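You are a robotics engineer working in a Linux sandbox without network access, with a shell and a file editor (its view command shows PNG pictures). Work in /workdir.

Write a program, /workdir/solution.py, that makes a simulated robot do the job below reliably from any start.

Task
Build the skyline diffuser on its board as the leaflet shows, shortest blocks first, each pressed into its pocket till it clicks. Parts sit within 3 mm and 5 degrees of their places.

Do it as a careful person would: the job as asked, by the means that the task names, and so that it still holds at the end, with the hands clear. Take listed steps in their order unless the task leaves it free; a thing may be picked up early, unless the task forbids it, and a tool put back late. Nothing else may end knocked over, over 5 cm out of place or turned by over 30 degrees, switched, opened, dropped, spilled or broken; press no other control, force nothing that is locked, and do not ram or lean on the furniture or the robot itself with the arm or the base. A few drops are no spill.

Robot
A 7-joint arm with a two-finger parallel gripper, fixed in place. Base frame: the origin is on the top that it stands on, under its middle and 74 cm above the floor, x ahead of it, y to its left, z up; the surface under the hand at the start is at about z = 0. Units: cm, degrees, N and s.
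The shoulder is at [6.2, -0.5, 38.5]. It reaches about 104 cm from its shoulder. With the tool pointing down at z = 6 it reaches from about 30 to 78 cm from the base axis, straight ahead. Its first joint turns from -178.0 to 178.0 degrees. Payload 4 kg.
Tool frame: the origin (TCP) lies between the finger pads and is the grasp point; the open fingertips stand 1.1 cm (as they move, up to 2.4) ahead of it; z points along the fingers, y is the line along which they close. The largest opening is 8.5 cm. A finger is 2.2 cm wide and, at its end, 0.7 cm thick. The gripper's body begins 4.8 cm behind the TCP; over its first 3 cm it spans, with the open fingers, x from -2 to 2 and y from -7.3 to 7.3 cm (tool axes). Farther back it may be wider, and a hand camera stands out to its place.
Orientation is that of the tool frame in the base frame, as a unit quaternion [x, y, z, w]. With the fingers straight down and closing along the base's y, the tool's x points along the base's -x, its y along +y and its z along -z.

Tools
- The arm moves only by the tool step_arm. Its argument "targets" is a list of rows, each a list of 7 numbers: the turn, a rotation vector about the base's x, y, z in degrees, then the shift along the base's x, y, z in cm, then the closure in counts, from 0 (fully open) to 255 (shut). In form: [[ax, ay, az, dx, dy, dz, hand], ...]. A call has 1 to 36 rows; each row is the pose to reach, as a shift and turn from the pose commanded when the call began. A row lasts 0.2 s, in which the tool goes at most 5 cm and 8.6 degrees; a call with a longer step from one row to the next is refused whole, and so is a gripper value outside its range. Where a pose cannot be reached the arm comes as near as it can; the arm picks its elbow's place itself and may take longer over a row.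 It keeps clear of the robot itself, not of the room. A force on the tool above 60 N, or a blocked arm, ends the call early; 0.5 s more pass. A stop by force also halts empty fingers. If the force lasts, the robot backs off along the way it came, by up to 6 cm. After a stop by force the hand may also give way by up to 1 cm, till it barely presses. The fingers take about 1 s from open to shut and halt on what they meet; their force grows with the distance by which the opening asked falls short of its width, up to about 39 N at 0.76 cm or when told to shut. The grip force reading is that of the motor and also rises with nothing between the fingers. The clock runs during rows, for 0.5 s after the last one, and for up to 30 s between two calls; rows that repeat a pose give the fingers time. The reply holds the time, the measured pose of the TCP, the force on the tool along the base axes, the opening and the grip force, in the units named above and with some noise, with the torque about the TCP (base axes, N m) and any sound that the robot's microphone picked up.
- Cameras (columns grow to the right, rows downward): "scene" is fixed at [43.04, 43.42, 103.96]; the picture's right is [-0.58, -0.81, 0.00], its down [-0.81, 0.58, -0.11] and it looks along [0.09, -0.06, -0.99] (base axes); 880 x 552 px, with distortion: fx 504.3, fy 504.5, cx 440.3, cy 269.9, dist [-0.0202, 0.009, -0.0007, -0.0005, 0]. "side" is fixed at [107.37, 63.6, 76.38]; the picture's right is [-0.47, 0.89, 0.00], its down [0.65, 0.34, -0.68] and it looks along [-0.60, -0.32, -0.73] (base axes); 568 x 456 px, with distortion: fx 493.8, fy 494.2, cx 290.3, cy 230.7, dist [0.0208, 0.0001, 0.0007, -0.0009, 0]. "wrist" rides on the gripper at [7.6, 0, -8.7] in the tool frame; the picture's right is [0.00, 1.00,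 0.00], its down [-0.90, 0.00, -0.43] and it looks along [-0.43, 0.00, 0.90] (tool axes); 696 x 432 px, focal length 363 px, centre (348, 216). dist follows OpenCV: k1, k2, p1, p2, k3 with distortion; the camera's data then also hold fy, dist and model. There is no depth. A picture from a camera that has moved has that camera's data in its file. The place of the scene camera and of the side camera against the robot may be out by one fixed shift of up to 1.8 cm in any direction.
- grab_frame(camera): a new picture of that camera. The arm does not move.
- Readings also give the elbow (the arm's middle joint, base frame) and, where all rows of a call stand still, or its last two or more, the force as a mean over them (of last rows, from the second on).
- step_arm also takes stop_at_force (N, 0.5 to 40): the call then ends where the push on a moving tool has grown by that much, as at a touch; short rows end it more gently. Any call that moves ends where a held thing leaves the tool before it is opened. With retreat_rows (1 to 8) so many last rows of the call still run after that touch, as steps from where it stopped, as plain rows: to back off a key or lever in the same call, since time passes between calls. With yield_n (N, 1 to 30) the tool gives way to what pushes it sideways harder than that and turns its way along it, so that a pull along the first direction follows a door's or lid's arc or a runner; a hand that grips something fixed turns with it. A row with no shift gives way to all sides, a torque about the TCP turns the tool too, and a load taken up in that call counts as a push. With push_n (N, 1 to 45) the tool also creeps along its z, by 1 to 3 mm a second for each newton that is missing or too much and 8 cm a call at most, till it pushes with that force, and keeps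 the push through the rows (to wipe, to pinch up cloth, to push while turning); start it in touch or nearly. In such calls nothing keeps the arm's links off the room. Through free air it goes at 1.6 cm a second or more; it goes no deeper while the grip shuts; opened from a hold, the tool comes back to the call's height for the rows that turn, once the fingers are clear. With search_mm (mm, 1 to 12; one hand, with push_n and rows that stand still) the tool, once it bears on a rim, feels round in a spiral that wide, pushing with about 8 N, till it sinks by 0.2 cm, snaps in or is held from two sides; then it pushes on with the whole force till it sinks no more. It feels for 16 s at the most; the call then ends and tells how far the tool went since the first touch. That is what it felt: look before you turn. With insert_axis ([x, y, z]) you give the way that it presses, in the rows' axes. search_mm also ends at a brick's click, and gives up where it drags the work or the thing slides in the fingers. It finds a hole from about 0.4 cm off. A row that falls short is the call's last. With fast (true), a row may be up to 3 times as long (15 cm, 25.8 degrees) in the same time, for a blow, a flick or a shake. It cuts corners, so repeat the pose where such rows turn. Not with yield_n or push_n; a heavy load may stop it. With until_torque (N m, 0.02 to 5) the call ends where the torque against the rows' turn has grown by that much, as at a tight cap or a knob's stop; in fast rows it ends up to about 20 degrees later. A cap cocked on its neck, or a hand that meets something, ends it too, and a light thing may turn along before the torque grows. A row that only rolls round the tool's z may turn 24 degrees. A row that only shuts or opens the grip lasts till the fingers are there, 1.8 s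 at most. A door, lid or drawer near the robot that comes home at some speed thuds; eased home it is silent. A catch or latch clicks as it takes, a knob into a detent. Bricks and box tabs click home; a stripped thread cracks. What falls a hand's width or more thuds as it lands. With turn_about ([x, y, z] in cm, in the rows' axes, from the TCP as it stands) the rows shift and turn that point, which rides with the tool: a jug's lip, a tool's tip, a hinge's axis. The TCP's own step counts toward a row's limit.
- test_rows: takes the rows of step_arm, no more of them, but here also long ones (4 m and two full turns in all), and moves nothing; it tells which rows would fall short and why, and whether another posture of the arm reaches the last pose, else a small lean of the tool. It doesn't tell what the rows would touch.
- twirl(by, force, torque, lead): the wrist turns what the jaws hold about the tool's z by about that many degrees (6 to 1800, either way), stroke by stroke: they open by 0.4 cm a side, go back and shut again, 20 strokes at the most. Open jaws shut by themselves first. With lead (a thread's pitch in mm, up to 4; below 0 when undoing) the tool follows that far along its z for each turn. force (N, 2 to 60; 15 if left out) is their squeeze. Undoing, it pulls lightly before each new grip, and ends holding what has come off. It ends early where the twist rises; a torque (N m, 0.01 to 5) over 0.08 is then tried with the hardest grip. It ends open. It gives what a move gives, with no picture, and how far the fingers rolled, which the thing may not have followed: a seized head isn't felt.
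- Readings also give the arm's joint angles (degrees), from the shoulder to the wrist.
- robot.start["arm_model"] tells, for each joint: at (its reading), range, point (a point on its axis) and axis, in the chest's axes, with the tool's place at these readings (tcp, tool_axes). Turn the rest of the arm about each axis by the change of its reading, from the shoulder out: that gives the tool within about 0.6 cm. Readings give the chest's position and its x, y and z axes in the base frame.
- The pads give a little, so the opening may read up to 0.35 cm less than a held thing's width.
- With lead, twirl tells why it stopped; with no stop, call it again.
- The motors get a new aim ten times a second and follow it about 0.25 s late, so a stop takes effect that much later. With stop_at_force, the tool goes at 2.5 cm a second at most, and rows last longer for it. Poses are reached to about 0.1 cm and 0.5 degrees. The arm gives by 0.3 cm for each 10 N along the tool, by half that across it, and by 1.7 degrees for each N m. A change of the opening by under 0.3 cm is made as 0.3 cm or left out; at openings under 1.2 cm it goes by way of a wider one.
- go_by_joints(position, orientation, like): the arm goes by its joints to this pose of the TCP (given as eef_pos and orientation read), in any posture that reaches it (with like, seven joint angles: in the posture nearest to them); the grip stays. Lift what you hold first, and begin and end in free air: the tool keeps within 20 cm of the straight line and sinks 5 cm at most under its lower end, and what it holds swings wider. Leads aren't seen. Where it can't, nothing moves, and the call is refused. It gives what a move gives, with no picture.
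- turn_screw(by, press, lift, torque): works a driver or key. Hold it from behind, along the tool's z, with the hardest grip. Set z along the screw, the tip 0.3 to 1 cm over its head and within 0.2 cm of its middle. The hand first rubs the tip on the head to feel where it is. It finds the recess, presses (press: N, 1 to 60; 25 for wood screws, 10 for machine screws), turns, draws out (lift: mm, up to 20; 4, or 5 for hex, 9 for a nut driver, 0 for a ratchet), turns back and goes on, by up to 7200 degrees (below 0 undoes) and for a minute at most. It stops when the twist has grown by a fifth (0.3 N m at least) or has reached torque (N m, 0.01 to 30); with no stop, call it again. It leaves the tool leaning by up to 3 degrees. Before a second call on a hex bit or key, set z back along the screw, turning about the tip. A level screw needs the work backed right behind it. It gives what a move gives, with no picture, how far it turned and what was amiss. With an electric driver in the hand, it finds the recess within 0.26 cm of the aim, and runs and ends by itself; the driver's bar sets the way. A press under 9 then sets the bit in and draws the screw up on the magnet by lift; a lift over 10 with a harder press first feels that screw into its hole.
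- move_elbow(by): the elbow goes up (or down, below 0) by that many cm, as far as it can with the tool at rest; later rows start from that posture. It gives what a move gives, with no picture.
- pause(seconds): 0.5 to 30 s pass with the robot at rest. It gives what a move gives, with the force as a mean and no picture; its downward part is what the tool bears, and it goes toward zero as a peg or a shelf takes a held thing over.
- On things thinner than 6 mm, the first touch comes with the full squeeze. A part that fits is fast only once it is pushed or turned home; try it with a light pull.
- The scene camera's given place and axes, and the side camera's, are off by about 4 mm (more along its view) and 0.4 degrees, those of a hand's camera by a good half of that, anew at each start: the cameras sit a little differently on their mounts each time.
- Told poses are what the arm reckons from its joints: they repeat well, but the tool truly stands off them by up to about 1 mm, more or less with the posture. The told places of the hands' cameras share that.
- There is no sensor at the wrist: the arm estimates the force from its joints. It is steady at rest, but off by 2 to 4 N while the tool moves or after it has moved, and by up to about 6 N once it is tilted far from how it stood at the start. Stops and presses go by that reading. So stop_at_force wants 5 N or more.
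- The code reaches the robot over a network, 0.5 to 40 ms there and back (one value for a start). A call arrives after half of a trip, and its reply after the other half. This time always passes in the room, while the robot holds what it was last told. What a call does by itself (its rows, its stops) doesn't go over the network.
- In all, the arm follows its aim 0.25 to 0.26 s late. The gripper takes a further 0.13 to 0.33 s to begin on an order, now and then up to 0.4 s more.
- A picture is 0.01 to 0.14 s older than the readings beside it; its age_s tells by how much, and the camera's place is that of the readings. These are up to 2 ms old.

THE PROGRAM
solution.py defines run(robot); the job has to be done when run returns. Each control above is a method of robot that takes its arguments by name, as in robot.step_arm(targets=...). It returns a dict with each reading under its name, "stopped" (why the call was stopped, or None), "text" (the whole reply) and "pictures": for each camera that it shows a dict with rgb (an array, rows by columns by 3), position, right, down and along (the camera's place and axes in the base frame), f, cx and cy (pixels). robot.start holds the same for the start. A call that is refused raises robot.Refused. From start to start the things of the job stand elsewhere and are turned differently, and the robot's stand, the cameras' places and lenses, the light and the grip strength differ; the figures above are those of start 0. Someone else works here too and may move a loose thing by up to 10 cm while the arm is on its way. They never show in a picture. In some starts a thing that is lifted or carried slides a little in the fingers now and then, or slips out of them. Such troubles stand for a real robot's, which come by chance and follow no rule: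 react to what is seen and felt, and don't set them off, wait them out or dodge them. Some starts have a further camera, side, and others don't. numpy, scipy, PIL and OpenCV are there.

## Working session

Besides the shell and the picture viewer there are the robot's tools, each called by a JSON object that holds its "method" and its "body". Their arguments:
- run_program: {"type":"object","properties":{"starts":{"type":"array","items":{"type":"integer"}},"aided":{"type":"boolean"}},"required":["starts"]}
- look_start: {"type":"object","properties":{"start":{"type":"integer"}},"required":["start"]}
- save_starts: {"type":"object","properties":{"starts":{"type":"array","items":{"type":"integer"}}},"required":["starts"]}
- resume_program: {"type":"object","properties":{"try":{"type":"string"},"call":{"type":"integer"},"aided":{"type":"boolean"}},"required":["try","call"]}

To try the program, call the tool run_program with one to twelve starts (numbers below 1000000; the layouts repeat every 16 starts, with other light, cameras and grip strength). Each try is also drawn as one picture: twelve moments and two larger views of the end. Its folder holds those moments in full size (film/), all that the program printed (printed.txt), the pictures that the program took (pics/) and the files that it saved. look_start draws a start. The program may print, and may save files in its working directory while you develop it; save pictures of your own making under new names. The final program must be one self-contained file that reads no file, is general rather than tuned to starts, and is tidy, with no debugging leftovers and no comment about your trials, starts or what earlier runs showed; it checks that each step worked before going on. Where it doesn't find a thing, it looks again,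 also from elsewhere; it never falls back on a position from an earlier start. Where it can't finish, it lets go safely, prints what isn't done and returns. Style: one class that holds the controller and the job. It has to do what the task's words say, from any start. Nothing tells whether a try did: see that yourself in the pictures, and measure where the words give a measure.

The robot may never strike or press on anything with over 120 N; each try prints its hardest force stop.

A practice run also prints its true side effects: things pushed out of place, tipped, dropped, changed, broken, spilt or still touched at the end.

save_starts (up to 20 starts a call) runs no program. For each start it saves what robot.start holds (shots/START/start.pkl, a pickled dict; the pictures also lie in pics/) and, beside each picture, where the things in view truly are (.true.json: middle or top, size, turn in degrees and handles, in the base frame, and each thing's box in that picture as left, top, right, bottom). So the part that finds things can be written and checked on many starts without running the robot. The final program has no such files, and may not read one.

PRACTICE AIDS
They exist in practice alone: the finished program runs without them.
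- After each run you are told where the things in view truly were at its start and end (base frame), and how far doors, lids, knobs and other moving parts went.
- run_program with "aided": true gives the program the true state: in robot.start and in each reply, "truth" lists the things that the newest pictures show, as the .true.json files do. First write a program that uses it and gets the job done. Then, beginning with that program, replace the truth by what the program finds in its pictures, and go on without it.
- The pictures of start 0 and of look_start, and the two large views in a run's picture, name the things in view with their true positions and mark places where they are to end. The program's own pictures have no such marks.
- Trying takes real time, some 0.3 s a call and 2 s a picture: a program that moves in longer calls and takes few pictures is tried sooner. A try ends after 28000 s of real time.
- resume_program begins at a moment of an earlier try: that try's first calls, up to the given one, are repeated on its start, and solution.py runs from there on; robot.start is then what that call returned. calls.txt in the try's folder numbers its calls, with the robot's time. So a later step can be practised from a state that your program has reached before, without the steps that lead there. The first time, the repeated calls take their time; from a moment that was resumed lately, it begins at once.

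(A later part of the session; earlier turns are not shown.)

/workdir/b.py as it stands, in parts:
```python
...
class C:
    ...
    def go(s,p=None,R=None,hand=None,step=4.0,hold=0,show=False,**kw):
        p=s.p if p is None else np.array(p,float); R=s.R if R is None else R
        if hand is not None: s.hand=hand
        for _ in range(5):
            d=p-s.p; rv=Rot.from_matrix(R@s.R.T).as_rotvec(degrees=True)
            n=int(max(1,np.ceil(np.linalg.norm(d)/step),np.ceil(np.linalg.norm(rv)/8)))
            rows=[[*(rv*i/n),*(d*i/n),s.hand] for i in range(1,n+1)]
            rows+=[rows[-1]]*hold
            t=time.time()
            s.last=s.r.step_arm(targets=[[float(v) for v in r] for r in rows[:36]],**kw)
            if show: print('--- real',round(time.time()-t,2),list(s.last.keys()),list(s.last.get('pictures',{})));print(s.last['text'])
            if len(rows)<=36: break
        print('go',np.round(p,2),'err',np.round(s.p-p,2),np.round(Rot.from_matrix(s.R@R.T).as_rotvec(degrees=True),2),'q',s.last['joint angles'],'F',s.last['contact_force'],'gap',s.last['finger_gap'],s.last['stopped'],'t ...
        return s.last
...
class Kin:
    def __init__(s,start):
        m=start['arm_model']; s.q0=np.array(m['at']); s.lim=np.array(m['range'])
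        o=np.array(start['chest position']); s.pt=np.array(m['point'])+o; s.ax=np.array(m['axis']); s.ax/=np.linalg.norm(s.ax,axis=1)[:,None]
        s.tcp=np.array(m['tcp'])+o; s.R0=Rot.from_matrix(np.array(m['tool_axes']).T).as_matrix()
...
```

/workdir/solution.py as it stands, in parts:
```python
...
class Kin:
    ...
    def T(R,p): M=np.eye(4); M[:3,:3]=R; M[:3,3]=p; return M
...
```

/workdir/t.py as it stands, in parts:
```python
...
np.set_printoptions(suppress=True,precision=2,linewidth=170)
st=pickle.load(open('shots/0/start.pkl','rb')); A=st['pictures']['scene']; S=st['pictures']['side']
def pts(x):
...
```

View /workdir/v/a.png

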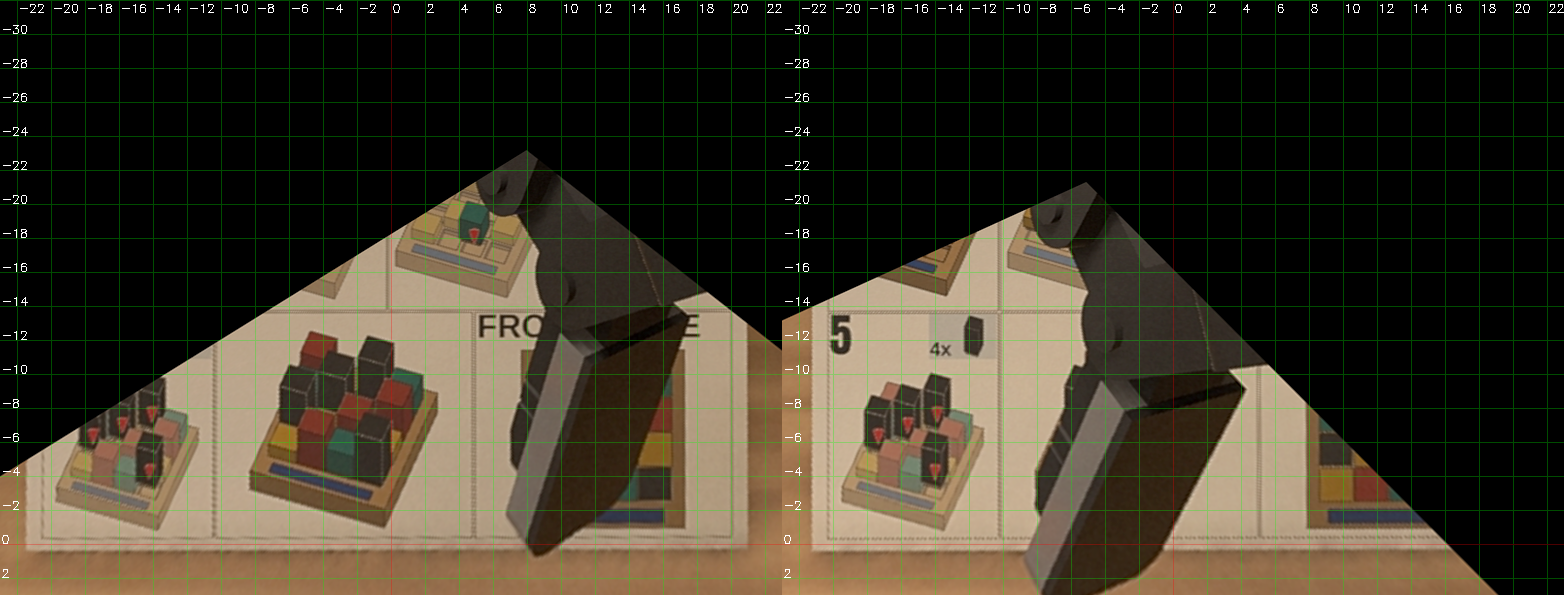

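```bash
cd /workdir; mkdir -p src; cat > src/1_head.py <<'E'
"""Builds the skyline diffuser: every block goes into the pocket that the leaflet's map gives it.

The wrist camera is calibrated on the board. Board, leaflet and blocks are found by their colours
and then fitted by their edges. Grips and ways are planned against a box model of hand and table.
Units are cm, degrees and N; a pose is a 4x4 matrix, and a box is a pair (pose, half sizes).
"""
import itertools
from types import SimpleNamespace as Record

import cv2
import numpy as np
from numpy.linalg import inv, norm
from scipy.optimize import linear_sum_assignment
from scipy.spatial.transform import Rotation

# The kit. A block's frame lies under the middle of its foot; the board's has y away from the label.
HEIGHT = {"yellow": 3.5, "teal": 6.0, "red": 8.5, "black": 11.0}
COUNT = {"yellow": 4, "teal": 3, "red": 4, "black": 4}
HALF, FOOT_HALF, FOOT = 1.9, 1.62, 1.1
BOARD_X, BOARD_Y, BOARD_TOP = 9.4, 10.2, 4.4
POCKET_HALF, POCKET_LIP, POCKET_FLOOR = 1.68, 4.2, 3.3
POCKETS = {(row, col): (4.0 * col - 6.0, 6.8 - 4.0 * row)
           for row in range(4) for col in range(4) if (row, col) != (1, 2)}
LABEL_X, LABEL_Y = (-7.0, 7.0), (-9.5, -7.9)
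SHEET_HALF, SHEET_LENGTH, SHEET_LEAN = 21.1, 30.7, 60.0
MAP_MIDDLE, MAP_SCALE = (12.6, 6.3), 0.49

# The robot.
DOWN = np.diag([-1.0, 1.0, -1.0, 1.0])
PLATE = (-10.5, 13.5), (-14.5, 23.0), (0.0, 11.0)
JOINT_LOW = np.array([-170.0, 2.0, -170.0, 14.0, -160.0, -110.0, -160.0])
JOINT_HIGH = np.array([170.0, 115.0, 170.0, 141.0, 160.0, 110.0, 160.0])
FULL_GAP, WIDE_GAP, NARROW_GAP, GRIP_GAP = 8.5, 5.4, 4.6, 2 * HALF
GUARD_FORCE, PRESS_FORCE = 9.0, 38.0

# How far a fitted pose may be expected to change: three shifts and three turns.
ON_TABLE = np.array([1.0, 1.0, 0.03, 0.05, 0.05, 10.0])
IN_HAND = np.array([0.6, 0.08, 0.6, 0.3, 6.0, 0.3])
ANY_WAY = np.array([1.0, 1.0, 1.0, 10.0, 10.0, 10.0])
ON_MOUNT = np.array([0.3, 0.3, 0.6, 0.4, 0.4, 0.4])


def turn(axis, degrees):
    angle = np.radians(np.asarray(degrees, float))
    i, j = {"x": (1, 2), "y": (2, 0), "z": (0, 1)}[axis]
    pose = np.tile(np.eye(4), angle.shape + (1, 1))
    pose[..., i, i] = pose[..., j, j] = np.cos(angle)
    pose[..., j, i], pose[..., i, j] = np.sin(angle), -np.sin(angle)
    return pose


def shift(x, y, z):
    offset = np.stack(np.broadcast_arrays(x, y, z), -1)
    pose = np.tile(np.eye(4), offset.shape[:-1] + (1, 1))
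    pose[..., :3, 3] = offset
    return pose


def twist(change):
    """The pose for three shifts and a rotation vector."""
    pose = shift(change[..., 0], change[..., 1], change[..., 2])
    pose[..., :3, :3] = Rotation.from_rotvec(change[..., 3:], degrees=True).as_matrix()
    return pose


def difference(start, end):
    """Shift and rotation vector from one pose to another, in the base's axes."""
    rotation = Rotation.from_matrix(end[:3, :3] @ start[:3, :3].T)
    return end[:3, 3] - start[:3, 3], rotation.as_rotvec(degrees=True)


def carry(pose, points):
    return np.asarray(points, float) @ np.swapaxes(pose[..., :3, :3], -1, -2) + pose[..., None, :3, 3]


def grid(*axes):
    return np.array(list(itertools.product(*axes)), float)


def ramp(value, width):
    return np.clip(0.5 + value / width, 0, 1)


def box(frame, xs, ys, zs):
    ends = np.array([xs, ys, zs], float)
    return frame @ shift(*ends.mean(1)), np.abs(ends[:, 1] - ends[:, 0]) / 2


def grown(boxes, margin):
    return [(pose, half + margin) for pose, half in boxes]


def corners(solid):
    return carry(solid[0], grid(*[(-1, 1)] * 3) * solid[1])


def distance_to(points, boxes):
    """Distances from points (..., 3) to boxes, as (..., box)."""
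    poses, halves = map(np.array, zip(*boxes))
    axes = poses[:, :3, :3].transpose(1, 0, 2).reshape(3, -1)
    origins = np.einsum("ki,kij->kj", poses[:, :3, 3], poses[:, :3, :3])
    local = (points @ axes).reshape(points.shape[:-1] + (-1, 3)) - origins
    return norm(np.maximum(np.abs(local) - halves, 0), axis=-1)


def clearance(frames, parts, obstacles, enough=1.0):
    """For each frame, the least gap between its boxes and the obstacles (by separating axes)."""
    part_poses, part_halves = map(np.array, zip(*parts))
    poses, halves = map(np.array, zip(*obstacles))
    least = np.full(len(frames), float(enough))
    for first in range(0, len(frames), 500):
        placed = frames[first:first + 500, None] @ part_poses
        apart = distance_to(placed[..., :3, 3], obstacles) - norm(part_halves, axis=1)[:, None]
        n, m, k = np.nonzero(apart < enough)
        relative = inv(poses)[k] @ placed[n, m]
        own = relative[:, :3, :3].transpose(0, 2, 1)
        other = np.broadcast_to(np.eye(3), own.shape)
        axes = np.concatenate([other, own, np.cross(other[:, :, None], own[:, None]).reshape(-1, 9, 3)], 1)
        length = norm(axes, axis=2)
        gaps = (np.abs(axes @ relative[:, :3, 3:]) - np.abs(axes) @ halves[k][:, :, None]
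                - np.abs(axes @ relative[:, :3, :3]) @ part_halves[m][:, :, None])[..., 0]
        gaps = np.where(length > 1e-3, gaps / np.maximum(length, 1e-3), -np.inf)
        np.minimum.at(least, first + n, gaps.max(1))
    return least


def hidden(eye, points, boxes):
    """Which points the boxes hide from the eye."""
    poses, halves = map(np.array, zip(*boxes))
    start = carry(inv(poses), [eye])
    ray = carry(inv(poses), points) - start
    ray[np.abs(ray) < 1e-9] = 1e-9
    low, high = (-halves[:, None] - start) / ray, (halves[:, None] - start) / ray
    enter, leave = np.minimum(low, high).max(2), np.maximum(low, high).min(2)
    return ((enter < leave) & (enter < 1) & (leave > 0)).any(0)


def sample(image, pixels):
    """Image values at pixels (rows, columns, 2); zero outside."""
    pixels = np.clip(pixels, -9999, 9999).astype(np.float32)
    return np.concatenate([cv2.remap(image, pixels[i:i + 30000], None, cv2.INTER_LINEAR)
                           for i in range(0, len(pixels), 30000)])


def edges_of(solid, paint, spacing=0.35):
    """Points along a box's edges, with the edge's direction and its two faces. A flat box has four."""
    pose, half = solid
    axes, found = pose[:3, :3].T, []
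    flat = half[2] == 0
    for i, j, k in ((0, 1, 2), (1, 0, 2)) + (() if flat else ((2, 0, 1),)):
        steps = np.linspace(0.35 - half[i], half[i] - 0.35, max(2, int(2 * half[i] / spacing)))
        for a, b in itertools.product((-1, 1), (1,) if flat else (-1, 1)):
            points = pose[:3, 3] + steps[:, None] * axes[i] + a * half[j] * axes[j] + b * half[k] * axes[k]
            found.append(Record(points=points, along=axes[i], middle=pose[:3, 3], paint=paint,
                                faces=np.array([-axes[k] if flat else a * axes[j], b * axes[k]])))
    return found


def patch(paint, points, weight, normal=(0, 0, 1)):
    """Surface points that speak for a pose (against it, with a weight below 0) where they show a paint."""
    return Record(paint=paint, points=points, weights=np.full(len(points), weight / len(points)),
                  normals=np.tile(np.array(normal, float), (len(points), 1)))


E
cat > src/2_robot.py <<'E'
class DiffuserBuilder:
    """The robot's controller and the job. A step that goes wrong raises RuntimeError and is planned anew."""

    def __init__(self, robot):
        self.robot = robot
        self.reading = robot.start
        self.closure = 0
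        self.heard = ""
        self.random = np.random.default_rng(0)
        arm = robot.start["arm_model"]
        points = np.array(arm["point"] + [arm["tcp"]]) + robot.start["chest position"]
        self.shoulder = np.array([*points[0, :2], points[1, 2]])
        self.links = norm(points[[3, 5, 7]] - points[[1, 3, 5]], axis=1)
        self.lens = inv(self.tool) @ self.camera_pose(robot.start["pictures"]["wrist"])
        self.mount = np.eye(4)
        self.wood = None
        self.board = self.sheet = self.held = self.grip = None
        self.blocks = []
        self.colours = {}
        self.table_points = [(0.0, 0.0)]
        self.failed_poses = []

    # ---------------------------------------------------------------- the arm and the hand

    @property
    def tool(self):
        pose = shift(*self.reading["eef_pos"])
        pose[:3, :3] = Rotation.from_quat(self.reading["orientation"]).as_matrix()
        return pose

    @property
    def joints(self):
        return np.array(self.reading["joint angles"])

    def bearing(self, point):
        return np.degrees(np.arctan2(point[..., 1] - self.shoulder[1], point[..., 0] - self.shoulder[0]))

    def forward(self, joints):
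        pose = shift(*self.shoulder) @ turn("z", joints[:, 0])
        for i, link in enumerate(self.links):
            pose = pose @ turn("y", joints[:, 2 * i + 1]) @ shift(0, 0, link) @ turn("z", -joints[:, 2 * i + 2])
        return pose @ turn("z", 180)

    def inverse(self, poses, near=None):
        """Joint angles with the elbow up, and whether they lie well within the arm's limits."""
        upper, fore, hand = self.links
        wrist = poses[:, :3, 3] - hand * poses[:, :3, 2]
        out, up = norm((wrist - self.shoulder)[:, :2], axis=1), wrist[:, 2] - self.shoulder[2]
        bend = np.arccos(np.clip((out ** 2 + up ** 2 - upper ** 2 - fore ** 2) / (2 * upper * fore), -1, 1))
        lean = np.degrees(np.arctan2(out, up) - np.arctan2(fore * np.sin(bend), upper + fore * np.cos(bend)))
        swing, bend = self.bearing(wrist), np.degrees(bend)
        rest = turn("y", -lean - bend) @ turn("z", -swing) @ poses @ turn("z", 180)
        pitch = np.degrees(np.arccos(np.clip(rest[:, 2, 2], -1, 1)))
        roll = np.where(pitch < 3, 0, np.degrees(np.arctan2(rest[:, 1, 2], rest[:, 0, 2])))
        spin = np.degrees(np.arctan2(rest[:, 1, 0] - rest[:, 0, 1], rest[:, 0, 0] + rest[:, 1, 1])) - roll
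        both = np.array([[swing, lean, 0 * lean, bend, flip - roll, sign * pitch, flip - spin]
                         for flip, sign in ((0, 1), (180, -1))]).transpose(0, 2, 1)
        both = (both + 180) % 360 - 180
        fits = ((both >= JOINT_LOW) & (both <= JOINT_HIGH)).all(2)
        if near is None:
            pick = np.argmin(np.abs(both[..., 4]) + 0.5 * np.abs(both[..., 6]) + 1000 * ~fits, axis=0)
        else:
            pick = np.argmin(np.abs(both - near).sum(2), axis=0)
        every = np.arange(len(poses))
        return both[pick, every], fits[pick, every]

    @staticmethod
    def fingertip(gap):
        """How far the fingertips stand ahead of the TCP; they swing forward as they close."""
        return np.sqrt(5.75 ** 2 - (gap / 2 - 0.57) ** 2) - 3.3

    def finger_boxes(self, gap):
        half, tip = gap / 2, self.fingertip(gap)
        parts = [(1.1, half, half + 0.75, tip - 3.75, tip),
                 (1.0, half, half + 1.45, tip - 3.75, tip - 0.6),
                 (1.4, half, half + 2.4, tip - 5.0, tip - 3.6),
                 (1.4, half, half + 3.5, tip - 7.0, tip - 4.2),
                 (2.0, half, half + 1.4, -8.5, tip - 5.2),
                 (1.4, 3.0, max(7.1, half + 3.3), -9.8, tip - 7.0)]
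        boxes = [box(np.eye(4), (-x, x), (side * y0, side * y1), (z0, z1))
                 for x, y0, y1, z0, z1 in parts for side in (-1, 1)]
        return boxes + [box(np.eye(4), (-2.0, 2.0), (-4.3, 4.3), (-10.5, -4.8))]

    def hand_boxes(self, gap):
        """Fingers, then the gripper's body, the box at its back, both cameras and the wrist."""
        parts = [((-3.8, 3.8), 3.8, (-27.0, -10.3)), ((-5.6, -3.2), 1.9, (-12.5, -8.4)),
                 ((3.8, 10.3), 1.6, (-13.0, -8.2)), ((3.8, 8.2), 4.9, (-17.4, -14.0)),
                 ((-5.5, 5.5), 5.5, (-36.5, -26.0))]
        return self.finger_boxes(gap) + grown([box(np.eye(4), xs, (-y, y), zs) for xs, y, zs in parts], 0.3)

    def take_reading(self, reply):
        self.reading = reply
        self.heard += str(reply.get("heard", ""))
        if self.held:
            self.held.pose = self.tool @ inv(self.grip)
            if reply["finger_gap"] < GRIP_GAP - 0.6 or "left the" in (reply["stopped"] or ""):
                colour, self.held = self.held.colour, None
                self.blocks = [block for block in self.blocks if block.state != "held"]
                raise RuntimeError(f"the {colour} block slipped out of the fingers")

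    def step(self, rows, **options):
        targets = [[*map(float, row), self.closure] for row in rows]
        self.take_reading(self.robot.step_arm(targets=targets, **options))

    def move(self, goal, guard=None):
        """Moves the tool in a straight line. Returns False if it met something on the way."""
        offset, rotation = difference(self.tool, goal)
        count = int(np.clip(np.ceil(max(norm(offset) / (0.5 if guard else 2.5), norm(rotation) / 5)), 1, 35))
        rows = [np.r_[rotation, offset] * min(1, i / count) for i in range(1, count + 2)]
        self.step(rows, **({"stop_at_force": guard} if guard else {}))
        offset, rotation = difference(self.tool, goal)
        return not self.reading["stopped"] and norm(offset) < 0.5 and norm(rotation) < 2

    def reach(self, goal, guard=GUARD_FORCE):
        if not self.move(goal, guard):
            raise RuntimeError(f"the hand stopped short of its goal: {self.reading['stopped']}")

    def settle(self, goal):
        """Takes out what a move has left of the way to the goal."""
        for _ in range(2):
            offset, rotation = difference(self.tool, goal)
            if norm(offset) > 0.05 or norm(rotation) > 0.2:
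                self.move(goal)

    def rise(self, by):
        """Goes straight up, as far as the arm reaches."""
        steps = shift(0, 0, np.linspace(0, by, 9)) @ self.tool
        bends = self.inverse(steps)[0][:, 3]
        self.move(steps[max(1, np.argmin(np.r_[bends[1:] > 8, False]))])

    def set_gap(self, gap):
        self.closure = 255 if gap == 0 else int(np.clip(round((8.52 - gap) / 0.0334), 0, 255))
        self.step(np.zeros((3, 6)))

    def go_by_joints(self, start, end):
        """Follows the straight line between two postures, in parts where the tool would swing wide."""
        path = self.forward(np.linspace(start, end, 11))
        points = path[:, :3, 3]
        if (norm(points - np.linspace(points[0], points[-1], 11), axis=1).max() > 12
                or points[:, 2].min() < min(points[0, 2], points[-1, 2]) - 3):
            self.go_by_joints(start, (start + end) / 2)
            self.go_by_joints((start + end) / 2, end)
            return
        orientation = Rotation.from_matrix(path[-1, :3, :3]).as_quat()
        self.take_reading(self.robot.go_by_joints(position=points[-1].tolist(), orientation=orientation.tolist(),
                                                  like=end.tolist()))
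        if self.reading["stopped"]:
            raise RuntimeError(f"the arm was stopped on its way: {self.reading['stopped']}")

    def travel(self, goal, posture):
        """Goes up, across and to the goal or straight above it, higher than any loose block can stand."""
        parts = self.hand_boxes(self.reading["finger_gap"])
        if self.held:
            parts.append(box(inv(self.grip), (-HALF, HALF), (-HALF, HALF), (0, HEIGHT[self.held.colour])))
        obstacles = self.obstacles(self.held) + [box(np.eye(4), (-200, 200), (-200, 200), (0, max(HEIGHT.values())))]
        for _ in range(3):
            ends = np.array([self.tool, goal])
            lowest = np.array([min(corners((end @ pose, half))[:, 2].min() for pose, half in parts) for end in ends])
            for level in np.arange(12.5, 45, 1.5):
                lifts = np.maximum(level - lowest, 0)
                joints, fits = self.inverse(shift(0, 0, lifts) @ ends, np.array([self.joints, posture]))
                start = joints[0] if lifts[0] > 0.3 else self.joints
                path = self.forward(np.linspace(start, joints[1], 40))
                if fits[1] and start[3] > 8 and clearance(path, parts, obstacles, 1.5).min() > 0.9:
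                    break
            else:
                raise RuntimeError("there is no free way for the arm")
            if lifts[0] <= 0.3:
                break
            self.reach(shift(0, 0, lifts[0]) @ self.tool, guard=None)
        self.go_by_joints(self.joints, joints[1])
        self.move(shift(0, 0, lifts[1]) @ goal)

    # ---------------------------------------------------------------- the model of the table

    def seat(self, cell):
        return self.board.pose @ shift(*POCKETS[cell], POCKET_FLOOR)

    def in_state(self, *states):
        return [block for block in self.blocks if block.state in states]

    def set_board(self, pose):
        self.board.pose = pose
        for block in self.in_state("set", "seated"):
            block.pose = self.seat(block.cell)

    @staticmethod
    def block_boxes(colour, pose):
        """The painted body and the bare foot."""
        return [box(pose, (-HALF, HALF), (-HALF, HALF), (FOOT, HEIGHT[colour])),
                box(pose, (-FOOT_HALF, FOOT_HALF), (-FOOT_HALF, FOOT_HALF), (0, FOOT))]

    def board_box(self, top=BOARD_TOP):
        return box(self.board.pose, (-BOARD_X, BOARD_X), (-BOARD_Y, BOARD_Y), (0, top))

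    def room_boxes(self):
        """The robot's stand, the leaflet, and all that lies behind the leaflet, where a wall may be."""
        boxes = [box(np.eye(4), *PLATE), box(shift(*self.shoulder[:2], 0), (-7, 7), (-7, 7), (0, 48))]
        if self.sheet:
            face = self.sheet.pose @ turn("x", SHEET_LEAN)
            boxes += grown([box(face, (-SHEET_HALF, SHEET_HALF), (0, SHEET_LENGTH), (-6, 0))], 0.8)
            depth = SHEET_LENGTH * np.cos(np.radians(SHEET_LEAN))
            boxes.append(box(self.sheet.pose, (-45, 45), (depth + 2, depth + 60), (0, 150)))
        return boxes

    def obstacles(self, *without):
        boxes = [box(np.eye(4), (-200, 200), (-200, 200), (-20, 0.2))] + self.room_boxes()
        if self.board:
            boxes += grown([self.board_box()], 0.15)
        for block in self.blocks:
            if not any(block is other for other in without):
                boxes += grown(self.block_boxes(block.colour, block.pose), 0.25 if block.state == "loose" else 0.12)
        return boxes

E
cat > src/3_see.py <<'E'
    # ---------------------------------------------------------------- pictures

    @staticmethod
    def camera_pose(picture):
        pose = shift(*picture["position"])
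        axes = np.array([picture["right"], picture["down"], picture["along"]]).T
        pose[:3, :3] = Rotation.from_matrix(axes).as_matrix()
        return pose

    def make_view(self, picture, on_hand):
        matrix = np.array([[picture["f"], 0, picture["cx"] - 0.5],
                           [0, picture.get("fy", picture["f"]), picture["cy"] - 0.5], [0, 0, 1]])
        image = np.array(picture["rgb"], np.float32)
        if "dist" in picture:
            image = cv2.undistort(image, matrix, np.array(picture["dist"], float))
        return Record(image=cv2.GaussianBlur(image, (0, 0), 0.6), focal=np.diag(matrix)[:2], centre=matrix[:2, 2],
                      told=self.camera_pose(picture), on_hand=on_hand, paints=None,
                      hand=[(self.tool @ pose, half) for pose, half in self.finger_boxes(self.reading["finger_gap"])])

    def look(self, camera="wrist"):
        return self.make_view(self.robot.grab_frame(camera=camera)["pictures"][camera], camera == "wrist")

    def eye(self, view):
        return view.told @ self.mount if view.on_hand else view.told

    @staticmethod
    def project(view, seen):
        """Pixels of points given in the camera's frame."""
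        return seen[..., :2] / np.maximum(seen[..., 2:], 0.3) * view.focal + view.centre

    def cover(self, view, boxes):
        """The pixels that these boxes take up."""
        mask = np.zeros(view.image.shape[:2], np.uint8)
        for solid in boxes:
            seen = carry(inv(self.eye(view)), corners(solid))
            if seen[:, 2].max() > 1:
                cv2.fillConvexPoly(mask, cv2.convexHull(np.round(self.project(view, seen)).astype(np.int32)), 1)
        return mask > 0

    def paints(self, view):
        """For each paint, from 0 to 1, how much each pixel looks like it. The board's wood is the yardstick."""
        if view.paints is None:
            raw = cv2.GaussianBlur(view.image, (0, 0), 0.8) + 2
            view.paints = {"label": ramp(np.log(raw[..., 2] / raw[..., 0]) - 0.02, 0.4),
                           "light": np.log(raw[..., 1])}
            if self.wood is not None and view.on_hand:
                r, g, b = np.log(raw / self.wood).transpose(2, 0, 1)
                warm, cool, light = r - g, b - g, np.maximum(r, g)
                plain = ramp(0.33 - np.abs(warm), 0.12)
                found = {"yellow": ramp(-0.36 - cool, 0.2) * ramp(0.03 - warm - 0.2 * cool, 0.08),
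                         "teal": ramp(-0.38 - warm, 0.2) * ramp(0.1 - warm * 0.5 - cool, 0.1),
                         "red": ramp(warm + 0.25 * cool - 0.36, 0.16),
                         "black": plain * ramp(cool - 0.45 * light - 0.36, 0.14) * ramp(-0.2 - light, 0.3),
                         "paper": plain * ramp(cool - 0.1, 0.1) * ramp(light + 0.9, 0.3)}
                found["wood"] = np.clip(1 - sum(found.values()) - view.paints["label"], 0, 1)
                view.paints.update(found)
        return view.paints

    def votes(self, view, paint, known=()):
        """An image that is above 0 where the paint shows, below 0 where it doesn't, 0 where nothing can be told."""
        paints = self.paints(view)
        if paint == "light":
            vote = np.clip(4 * (paints[paint] - cv2.GaussianBlur(paints[paint], (0, 0), 8)), -0.5, 0.5)
        elif paint in HEIGHT:
            others = sum(paints[colour] for colour in HEIGHT if colour != paint)
            vote = 2 * paints[paint] - 1 + 0.7 * np.minimum(others, 1 - paints[paint])
        else:
            vote = 2 * paints[paint] - 1
        vote[self.cover(view, grown(view.hand if view.on_hand else [], 0.1) + list(known))] = 0
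        return vote.astype(np.float32)

    # ---------------------------------------------------------------- finding things by their paint

    def evidence(self, views, votes, patches, poses):
        """For each pose, the summed votes of the patches, and the most that they could have come to."""
        total, most = np.zeros((2, len(poses)))
        for paint in {part.paint for part in patches}:
            points, normals, weights = (np.concatenate([getattr(part, name) for part in patches if part.paint == paint])
                                        for name in ("points", "normals", "weights"))
            for view, vote in zip(views, votes):
                for first in range(0, len(poses), 2000):
                    some = slice(first, first + 2000)
                    relative = inv(self.eye(view)) @ poses[some]
                    seen = carry(relative, points)
                    eyes = inv(relative)[:, :3, 3]
                    facing = np.maximum(eyes @ normals.T - (points * normals).sum(1), 0) / norm(eyes, axis=1)[:, None]
                    shown = sample(vote[paint], self.project(view, seen)) * facing
                    total[some] += shown @ weights
                    most[some] += (shown != 0) * facing @ np.abs(weights)
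        return total, most

    def polish(self, views, votes, patches, pose, pivot, spread, rounds=7):
        """Improves a pose by ever smaller random trials about a pivot of its own."""
        for size in np.geomspace(1, 0.15, rounds):
            changes = self.random.normal(size=(40 * np.count_nonzero(spread), 6)) * spread * size
            changes[0] = 0
            middle = shift(*carry(pose, [pivot])[0])
            trials = middle @ twist(changes) @ inv(middle) @ pose
            total, most = self.evidence(views, votes, patches, trials)
            pose = trials[np.argmax(total)]
        return Record(pose=pose, total=total.max(), share=total.max() / max(most[np.argmax(total)], 1e-6))

    @staticmethod
    def block_patches(colour, pose=np.eye(4)):
        across, top = np.array([-1.75, -1.0, 0, 1.0, 1.75]), HEIGHT[colour]
        levels = np.linspace(FOOT + 0.15, top - 0.15, int(top * 0.7) + 2)
        faces = [(np.eye(4), grid(across, across, [top]), 4 * HALF ** 2, (0, 0, 1)),
                 (np.eye(4), grid(across * 0.7, across * 0.7, [0]), -2 * FOOT_HALF ** 2, (0, 0, -1))]
        faces += [(turn("z", 90 * side), grid([HALF], across, levels), 2 * HALF * (top - FOOT), (1, 0, 0))
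                  for side in range(4)]
        return [patch(colour, carry(pose @ side, points), area, (pose @ side)[:3, :3] @ normal)
                for side, points, area, normal in faces]

    def spot_board(self, views):
        """The board's rough pose, from its blue label and its ribs, and how well the label matched."""
        middle, top = np.mean(LABEL_Y), [BOARD_TOP]
        along = np.linspace(-6.8, 6.8, 15)
        patches = [patch("label", grid(along, middle + np.array([-0.6, 0.6]), top), 2.0),
                   patch("label", grid(along, middle + np.array([-1.5, 1.5]), top), -1.0),
                   patch("label", grid([-7.5, 7.5], middle + np.array([-0.4, 0.4]), top), -0.5)]
        label = list(patches)
        filled = {block.cell: block.colour for block in self.in_state("set", "seated")}
        ring = np.array([(1, 0, 0), (-1, 0, 0), (0, 1, 0), (0, -1, 0)])
        for cell, (x, y) in POCKETS.items():
            if cell in filled:
                top_face = self.block_patches(filled[cell], shift(x, y, POCKET_FLOOR))[0]
                patches.append(patch(filled[cell], top_face.points[::3], 0.2))
            else:
                patches += [patch("light", (x, y, BOARD_TOP) + size * ring, weight)
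                            for size, weight in ((2.0, 0.15), (1.35, -0.15))]
        if self.wood is None or not all(view.on_hand for view in views):
            patches = [part for part in patches if part.paint not in HEIGHT]
        votes = [{paint: self.votes(view, paint) for paint in {part.paint for part in patches}} for view in views]
        spots = grid(np.arange(-40, 100, 0.7), np.arange(-100, 100, 0.7), top)
        spots = spots[np.abs(norm(spots - self.shoulder, axis=1) - 62) < 28]
        blue = self.evidence(views, votes, [patch("label", grid([-0.4, 0.4], [-0.4, 0.4], [0]), 1.0)], shift(*spots.T))
        order = np.argsort(-(blue[0] + blue[1]))[:250]
        poses = (shift(*spots[order, :2].T, 0)[:, None] @ turn("z", np.arange(0, 180, 5)) @ shift(0, -middle, 0))
        poses = poses.reshape(-1, 4, 4)
        pose = poses[np.argmax(self.evidence(views, votes, label, poses)[0])]
        flipped = pose @ shift(0, 2 * middle, 0) @ turn("z", 180)
        best = max((self.polish(views, votes, patches, start, (0, middle, 0), np.array([0.6, 0.6, 0, 0, 0, 3]))
                    for start in (pose, flipped)), key=lambda trial: trial.total)
        total, most = self.evidence(views, votes, label, best.pose[None])
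        return best.pose, total[0] / max(most[0], 2.0)

    def spot_sheet(self, views):
        """The leaflet's pose: its margin is paper, and the table beside its lower part is not."""
        face = turn("x", SHEET_LEAN)
        along, up = np.linspace(-SHEET_HALF + 0.5, SHEET_HALF - 0.5, 30), np.linspace(1, 13, 8)
        beside = np.linspace(0, 6, 5)
        patches = [patch("paper", carry(face, grid(along, [0.3, 0.9], [0])), 3.0),
                   patch("paper", carry(face, grid(along[[0, -1]], up, [0])), 2.0),
                   patch("paper", carry(face, grid([-19.5, -9.5, 4.0, 6.2, 19.0], up, [0])), 2.0),
                   patch("paper", grid(along, [-0.4, -1.5], [0]), -3.0),
                   patch("paper", carry(face, grid([-SHEET_HALF - 0.6, SHEET_HALF + 0.6], beside, [0])), -2.0)]
        votes = [{"paper": self.votes(view, "paper")} for view in views]
        around = grid(np.arange(0, 360, 4), np.arange(-24, 25, 3), np.arange(10, 40, 1.5))
        poses = self.board.pose @ turn("z", around[:, 0]) @ shift(around[:, 1], around[:, 2], 0)
        pose = poses[np.argmax(self.evidence(views, votes, patches, poses)[0])]
        return self.polish(views, votes, patches, pose, (0, 0, 0), np.array([1.5, 1.5, 0, 0, 0, 3]), 9)

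    def read_map(self, views):
        """The colour of each pocket on the leaflet's map from above; empty if it can't be read."""
        scale = np.diag([MAP_SCALE, MAP_SCALE, 1, 1])
        frame = self.sheet.pose @ turn("x", SHEET_LEAN) @ shift(*MAP_MIDDLE, 0) @ scale
        slots = [colour for colour in HEIGHT for _ in range(COUNT[colour])]
        points = np.array([carry(frame, grid([x - 0.7, x + 0.7], [y - 0.7, y + 0.7], [0])) for x, y in POCKETS.values()])
        shown, looks = np.zeros((len(POCKETS), len(slots))), np.zeros((len(POCKETS), 1))
        for view in views:
            pixels = self.project(view, carry(inv(self.eye(view)), points))
            free = self.in_sight(view, points.reshape(-1, 3), self.solids()).reshape(points.shape[:2])
            shown += np.array([(sample(self.paints(view)[colour], pixels) * free).sum(1) for colour in slots]).T
            looks += free.sum(1, keepdims=True)
        shown /= np.maximum(looks, 1)
        cells, picks = linear_sum_assignment(-shown)
        if np.sum(shown[cells, picks] < 0.4) > 1:
            return {}
        return {cell: slots[pick] for cell, pick in zip(POCKETS, picks)}

    def resting_poses(self, colour):
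        """Ways for a block to rest with its body's middle over the origin, in groups: upright, upside down, lying."""
        top = HEIGHT[colour]
        lying = shift(-(top + FOOT) / 2, 0, HALF) @ turn("y", 90)
        square = turn("z", np.arange(0, 90, 15))
        return [square, square @ shift(0, 0, top) @ turn("y", 180), turn("z", np.arange(0, 360, 15)) @ lying]

    def candidates(self, colour, views, votes, anywhere):
        """Poses to try for a block, at the spots that show its paint in most views, and their groups."""
        spots = carry(self.board.pose, grid(np.arange(-50, 51), np.arange(-40, 41),
                                            np.arange(2, 18, 1.5) if anywhere else [HALF]))
        taken = self.room_boxes() + [self.board_box()] + self.solids()
        spots = spots[np.abs(norm(spots[:, :2] - self.shoulder[:2], axis=1) - 55) < 45]
        wide = [{colour: cv2.dilate(vote[colour], np.ones((7, 7)))} for vote in votes]
        total, most = self.evidence(views, wide, [patch(colour, np.zeros((1, 3)), 1.0)], shift(*spots.T))
        good = np.nonzero(total > np.maximum(0.45 * most, 0.4))[0]
        good = good[distance_to(spots[good], taken).min(1) > 1]
        spots = spots[good[np.argsort(-total[good])[:250 if anywhere else 450]]]
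        if anywhere:
            turns = np.c_[np.zeros((150, 3)), Rotation.random(150, self.random).as_rotvec(degrees=True)]
            groups = np.split(twist(turns) @ shift(0, 0, -(HEIGHT[colour] + FOOT) / 2), 6)
        else:
            spots[:, 2], groups = 0, self.resting_poses(colour)
        kinds = np.concatenate([np.full(len(group), kind) for kind, group in enumerate(groups)])
        return (shift(*spots.T)[:, None] @ np.concatenate(groups)).reshape(-1, 4, 4), np.tile(kinds, len(spots))

    def find_blocks(self, colour, views, anywhere=False):
        """Adds the blocks of a colour that the model lacks: at rest on the table or, failing that, in any pose."""
        top, patches = HEIGHT[colour], self.block_patches(colour)
        pivot = (0, 0, (top + FOOT) / 2)
        spread = np.array([0.6, 0.6, 0.6, 12, 12, 12] if anywhere else [0.5, 0.5, 0, 0, 0, 7])

        def unexplained():
            known = [self.block_boxes(colour, block.pose)[0] for block in self.blocks if block.colour == colour]
            return [{colour: self.votes(view, colour, grown(known, 0.1))} for view in views]

        votes = unexplained()
        poses, kinds = self.candidates(colour, views, votes, anywhere)
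        scores = self.evidence(views, votes, patches, poses)[0]
        middles = carry(poses, [pivot])[:, 0]
        for _ in range(self.missing(colour) + 6):
            if not self.missing(colour) or not len(poses) or scores.max() < 6:
                return
            near = norm(middles - middles[np.argmax(scores)], axis=1) < 2.5
            starts = [poses[np.argmax(np.where(near & (kinds == kind), scores, -np.inf))] for kind in set(kinds)]
            trials = [self.polish(views, votes, patches, start, pivot, spread, 12 if anywhere else 7) for start in starts]
            best = max(trials, key=lambda trial: trial.total)
            block = self.confirm(colour, best, views, anywhere)
            scores[near] = -np.inf
            if block:
                self.blocks.append(block)
                votes = unexplained()
                stale = (scores > 6) & (norm(middles - block.pose[:3, 3], axis=1) < 22)
                scores[stale] = self.evidence(views, votes, patches, poses[stale])[0]

    def confirm(self, colour, trial, views, anywhere):
        """The block that a trial pose stands for, if its edges are there and it has room. Either end may be the foot."""
        if trial.share < 0.45:
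            return None
        flipped = trial.pose @ shift(0, 0, HEIGHT[colour] + FOOT) @ turn("x", 180)
        lying = abs(trial.pose[2, 2]) < 0.5
        fits = []
        for pose in (trial.pose, flipped) if lying or anywhere else (trial.pose,):
            block = Record(colour=colour, pose=pose, state="loose", cell=None, moves=0)
            fits.append((self.fit_block(block, views, ANY_WAY if anywhere else ON_TABLE), block))
        fit, block = max(fits, key=lambda pair: pair[0].contrast)
        block.pose = fit.pose
        body = grown(self.block_boxes(colour, np.eye(4))[:1], -0.5)
        room = clearance(block.pose[None], body, self.obstacles())[0]
        return block if fit.support > 0.6 and fit.seen > 25 and room > 0 else None

    def missing(self, colour):
        return COUNT[colour] - sum(block.colour == colour for block in self.blocks)

    # ---------------------------------------------------------------- fitting things by their edges

    def solids(self, *without):
        """The boxes that can hide an edge."""
        boxes = [self.board_box(POCKET_LIP - 0.1)]
        for block in self.blocks:
            if not any(block is other for other in without):
                boxes += grown(self.block_boxes(block.colour, block.pose), 0.15 if block.state == "loose" else -0.03)
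        return boxes

    def in_sight(self, view, points, solids):
        eye = self.eye(view)
        seen = carry(inv(eye), points)
        pixels = self.project(view, seen)
        free = (seen[:, 2] > 2) & (pixels > 4).all(1) & (pixels < np.array(view.image.shape[1::-1]) - 5).all(1)
        free[free] = ~hidden(eye[:3, 3], points[free], solids + view.hand)
        return free

    def match_edges(self, view, edges, pose, solids, reach):
        """Looks across each visible edge point, as far as reach, for the edge in the picture."""
        counts = [len(edge.points) for edge in edges]
        along, middle, faces, paint = (np.repeat([getattr(edge, name) for edge in edges], counts, axis=0)
                                       for name in ("along", "middle", "faces", "paint"))
        points = np.concatenate([edge.points for edge in edges])
        relative = inv(self.eye(view)) @ pose
        sight = inv(relative)[:3, 3] - points
        facing = np.einsum("nfi,ni->nf", faces, sight / norm(sight, axis=1, keepdims=True))
        crease = facing.min(1) > 0
        keep = np.where(crease, facing.min(1), facing.max(1)) > 0.1
        keep[keep] = self.in_sight(view, carry(pose, points[keep]), solids)
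        if not keep.any():
            return None
        points, crease, paint = points[keep], crease[keep], paint[keep]
        seen = carry(relative, points)
        pixels = self.project(view, seen)
        tangent = self.project(view, carry(relative, points + 0.05 * along[keep])) - pixels
        tangent /= np.maximum(norm(tangent, axis=1, keepdims=True), 1e-9)
        normal = tangent[:, ::-1] * (1, -1)
        inward = self.project(view, carry(relative, points + 0.05 * (middle[keep] - points))) - pixels
        normal[(normal * inward).sum(1) > 0] *= -1
        scale = view.focal[0] / seen[:, 2]
        stride = np.maximum(reach * scale, 3.5) / 10
        line = pixels[:, None] + (stride[:, None] * np.arange(-11, 12))[..., None] * normal[:, None]
        out, side = (np.maximum(stride, 1)[:, None] * normal)[:, None], 1.2 * tangent[:, None]
        inner, outer = (sum(sample(view.image, line + sign * out + k * side) for k in (-1, 0, 1)) / 3 for sign in (-1, 1))
        step = np.where((paint == "pocket")[:, None], np.maximum((outer - inner).sum(2), 0) / np.sqrt(3),
                        norm(outer - inner, axis=2))
        score = step / (norm(inner + outer, axis=2).mean(1, keepdims=True) / 2 + 25)
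        for name in set(paint) & set(self.paints(view)):
            rows = paint == name
            inside, outside = (sample(self.paints(view)[name], line[rows] + sign * 2.5 * out[rows]) for sign in (-1, 1))
            beyond = 1.0 if name == "wood" else np.where(crease[rows, None], 0.1 + 0.9 * outside, 1 - 0.5 * outside)
            score[rows] *= (0.1 + 0.9 * inside) * beyond
        score[:, 1:-1] *= (step[:, 1:-1] >= step[:, :-2]) & (step[:, 1:-1] >= step[:, 2:])
        best = 1 + np.argmax(score[:, 1:-1] * np.exp(-(np.arange(-10, 11) / 11) ** 2), axis=1)
        every = np.arange(len(points))
        before, peak, after = (step[every, best + k] for k in (-1, 0, 1))
        fraction = np.clip(0.5 * (after - before) / np.maximum(2 * peak - before - after, 1e-6), -0.5, 0.5)
        target = pixels + (stride * (best - 11 + fraction))[:, None] * normal
        return Record(view=view, points=points, target=target, normal=normal, scale=scale, score=score[every, best],
                      weight=ramp(score[every, best] - 0.06, 0.08), paint=paint)

    def fit(self, edges, pose, frame, slack, views, solids, reaches, calibrate=False):
        """Moves a pose, about a frame and within its slack, till the edges lie on those in the pictures.

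        solids(pose) gives what may hide them. With calibrate, the camera's mount is fitted too.
        """
        start, mount, change = pose, self.mount, np.zeros(12)
        prior = np.diag(1 / np.r_[slack, ON_MOUNT if calibrate else np.full(6, 1e-5)] ** 2)
        result = Record(pose=pose, support=0.0, seen=0, contrast=0.0, spread=slack)
        for reach in reaches:
            matches = [match for view in views if (match := self.match_edges(view, edges, pose, solids(pose), reach))]
            if not matches:
                break
            weight, scale, score = (np.concatenate([getattr(match, name) for match in matches])
                                    for name in ("weight", "scale", "score"))
            for softness in (0.6, 0.4, 0.3, 0.25):
                errors, slopes = map(np.concatenate, zip(*(self.edge_errors(match, pose, frame) for match in matches)))
                trust = weight / (1 + (errors / np.maximum(softness * reach * scale, 0.8)) ** 2) ** 2
                normal = slopes.T @ (slopes * trust[:, None]) + prior
                change += np.linalg.solve(normal, slopes.T @ (errors * trust) - prior @ change)
                pose = frame @ twist(change[:6]) @ inv(frame) @ start
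                if calibrate:
                    self.mount = mount @ twist(change[6:])
            close = np.abs(errors) < np.maximum(0.12 * scale, 1.3)
            result = Record(pose=pose, support=np.mean(close * weight), seen=len(errors), matches=matches,
                            contrast=np.sum(close * np.minimum(score, 0.2) - 0.06), errors=errors,
                            spread=np.sqrt(np.diag(inv(normal)))[:6])
        return result

    def edge_errors(self, match, pose, frame):
        """How far each edge point is from its match, in pixels, and how pose and mount change that."""
        eye = self.eye(match.view)
        seen = carry(inv(eye) @ pose, match.points)
        errors = ((match.target - self.project(match.view, seen)) * match.normal).sum(1)
        pull = np.c_[match.normal, -(match.normal * seen[:, :2]).sum(1) / seen[:, 2]] * match.view.focal[0] / seen[:, 2:]
        to_frame = inv(frame) @ eye
        framed = pull @ to_frame[:3, :3].T
        degree = np.radians(1)
        return errors, np.c_[framed, degree * np.cross(carry(to_frame, seen), framed), -pull, -degree * np.cross(seen, pull)]

    def fit_block(self, block, views, slack, reaches=(0.8, 0.4, 0.2), frame=None):
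        body, foot = self.block_boxes(block.colour, np.eye(4))
        others = self.solids(block)
        return self.fit(edges_of(body, block.colour) + edges_of(foot, "wood"), block.pose,
                        shift(*(block.pose @ body[0])[:3, 3]) if frame is None else frame, slack, views,
                        lambda pose: others + grown(self.block_boxes(block.colour, pose), -0.03), reaches)

    def fit_board(self, views, slack=ON_TABLE, reaches=(0.8, 0.4, 0.2), calibrate=False):
        """Fits the rim, the label, the empty pockets and the blocks that are seated."""
        top, frame = (BOARD_TOP, BOARD_TOP), np.eye(4)
        edges = edges_of(box(frame, (-BOARD_X, BOARD_X), (-BOARD_Y, BOARD_Y), top), "wood", 0.6)
        edges += edges_of(box(frame, LABEL_X, LABEL_Y, top), "label")
        filled = {block.cell: block.colour for block in self.in_state("set", "seated")}
        for cell, (x, y) in POCKETS.items():
            if cell in filled:
                edges += edges_of(self.block_boxes(filled[cell], shift(x, y, POCKET_FLOOR))[0], filled[cell], 0.5)
            else:
                span = (-POCKET_HALF, POCKET_HALF)
                edges += edges_of(box(shift(x, y, POCKET_LIP), span, span, (0, 0)), "pocket", 0.6)
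        start = self.board.pose

        def solids(pose):
            self.set_board(pose)
            return self.solids()

        fit = self.fit(edges, start, start, slack, views, solids, reaches, calibrate)
        self.set_board(start)
        return fit

E
cat > src/4_survey.py <<'E'
    # ---------------------------------------------------------------- looking round

    def look_at(self, target, distance=46.0, lean=20.0, spin=0.0):
        """Takes a wrist picture of a point, from the free pose nearest to the lean and spin asked; [] if there is none."""
        options = grid(np.arange(-20, 56, 5), spin + np.array([0, -30, 30]), [0, 8])
        axes = (turn("z", self.bearing(np.asarray(target))) @ turn("y", -options[:, 0])
                @ turn("z", 180 + options[:, 1]) @ DOWN)
        aim = self.lens @ turn("x", 7) @ shift(0, 0, distance + options[:, 2])
        poses = shift(*(target - (axes @ aim)[:, :3, 3]).T) @ axes
        joints, fits = self.inverse(poses)
        fits &= clearance(poses, self.hand_boxes(FULL_GAP), self.obstacles(), 2.5) > 2
        fits &= poses[:, 2, 3] > (19 if self.sheet or distance < 35 else 31)
        costs = np.abs(options[:, 0] - lean) + np.abs(options[:, 1] - spin) + 2 * options[:, 2]
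        for pick in [i for i in np.argsort(costs) if fits[i]][:3]:
            try:
                self.travel(poses[pick], joints[pick])
                return [self.look()]
            except (RuntimeError, self.robot.Refused) as reason:
                print(f"A view is out of reach: {reason}")
        return []

    def overview(self, places, **how):
        """Pictures of places on the table, given in the board's frame."""
        return [view for x, y in places for view in self.look_at(carry(self.board.pose, [(x, y, 0)])[0], **how)]

    def leave_start(self):
        """Lifts the hand and swings it toward the work before the wrist turns, since a wall may be near."""
        self.rise(max(40 - self.tool[2, 3], 2))
        goal = self.joints
        swing = self.bearing(self.board.pose[:3, 3]) - self.bearing(self.tool[:3, 3])
        goal[0] += (swing + 180) % 360 - 180
        self.go_by_joints(self.joints, goal)

    def find_board(self):
        """Finds the board, and on it calibrates the wrist camera's mount and colours. Returns the pictures."""
        scene = self.make_view(self.robot.start["pictures"]["scene"], False)
        pose, match = self.spot_board([scene])
        if match < 0.4:
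            pose = shift(*(scene.told[:3, 3] - scene.told[:3, 2] * scene.told[2, 3] / scene.told[2, 2]))
        self.board = Record(pose=pose)
        self.leave_start()
        for spin in (0, 70, -70):
            if match < 0.4 or spin:
                views = self.overview([(0, 0)], spin=spin)
                fixed = [self.look(name) for name in self.robot.start["pictures"] if name != "wrist"]
                pose, match = max((self.spot_board([view]) for view in views + fixed), key=lambda found: found[1])
                if match < 0.4:
                    continue
                self.board.pose = pose
            views = self.overview([(21, -3), (-21, -3), (0, -3)])
            self.board.pose = self.spot_board(views)[0]
            self.mount = np.eye(4)
            self.set_board(self.fit_board(views, calibrate=True).pose)
            for side in (-120, 0, 120):
                views += self.look_at(self.board.pose[:3, 3] + (0, 0, BOARD_TOP), 29, 0, side)
            fit = self.fit_board(views, reaches=(0.8, 0.5, 0.3, 0.2, 0.15), calibrate=True)
            if fit.support > 0.55 and len(views) >= 4:
                self.set_board(fit.pose)
                self.measure_wood(views)
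                return views
        raise RuntimeError("the board was not found")

    def measure_wood(self, views):
        rim = carry(self.board.pose, grid([-8.7, 8.7], np.linspace(-9, 9, 12), [BOARD_TOP]))
        shades = [sample(view.image, self.project(view, carry(inv(self.eye(view)), rim))[None])[0][
                      self.in_sight(view, rim, [])] for view in views]
        self.wood = np.median(np.concatenate(shades), axis=0) + 2
        for view in views:
            view.paints = None

    def read_leaflet(self, views):
        for spin in (0, 60, -60, None):
            spotted = self.spot_sheet(views)
            target = carry(self.board.pose, [(0, 16, 0)])[0]
            if spotted.share > 0.5:
                self.sheet = Record(pose=spotted.pose)
                self.colours = self.read_map(views)
                target = carry(self.sheet.pose @ turn("x", SHEET_LEAN), [(*MAP_MIDDLE, 0)])[0]
            if self.colours:
                return
            if spin is not None:
                views += self.look_at(target, 40, spin=spin)
        raise RuntimeError("the leaflet could not be read")

    def take_stock(self, views):
        """Finds all loose blocks, looking from further places for as long as some are missing."""
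        more = iter([([(17, -14), (-17, -14)], 50), ([(17, 8), (-17, 8)], -50), ([(36, -3), (-36, -3)], 0),
                     ([(0, -4)], 110), ([(0, -4)], -110)])
        for attempt in itertools.count():
            self.blocks = self.in_state("held", "set", "seated")
            for anywhere in (False, True) if attempt else (False,):
                for colour in HEIGHT:
                    if self.missing(colour):
                        self.find_blocks(colour, views, anywhere)
            places, spin = next(more, (None, None))
            if not places or not any(map(self.missing, HEIGHT)):
                break
            views += self.overview(places, spin=spin)
        self.table_points += [block.pose[:2, 3] for block in self.in_state("loose")]

    def survey(self):
        """Finds the board and the loose blocks anew, after something was not as the model had it."""
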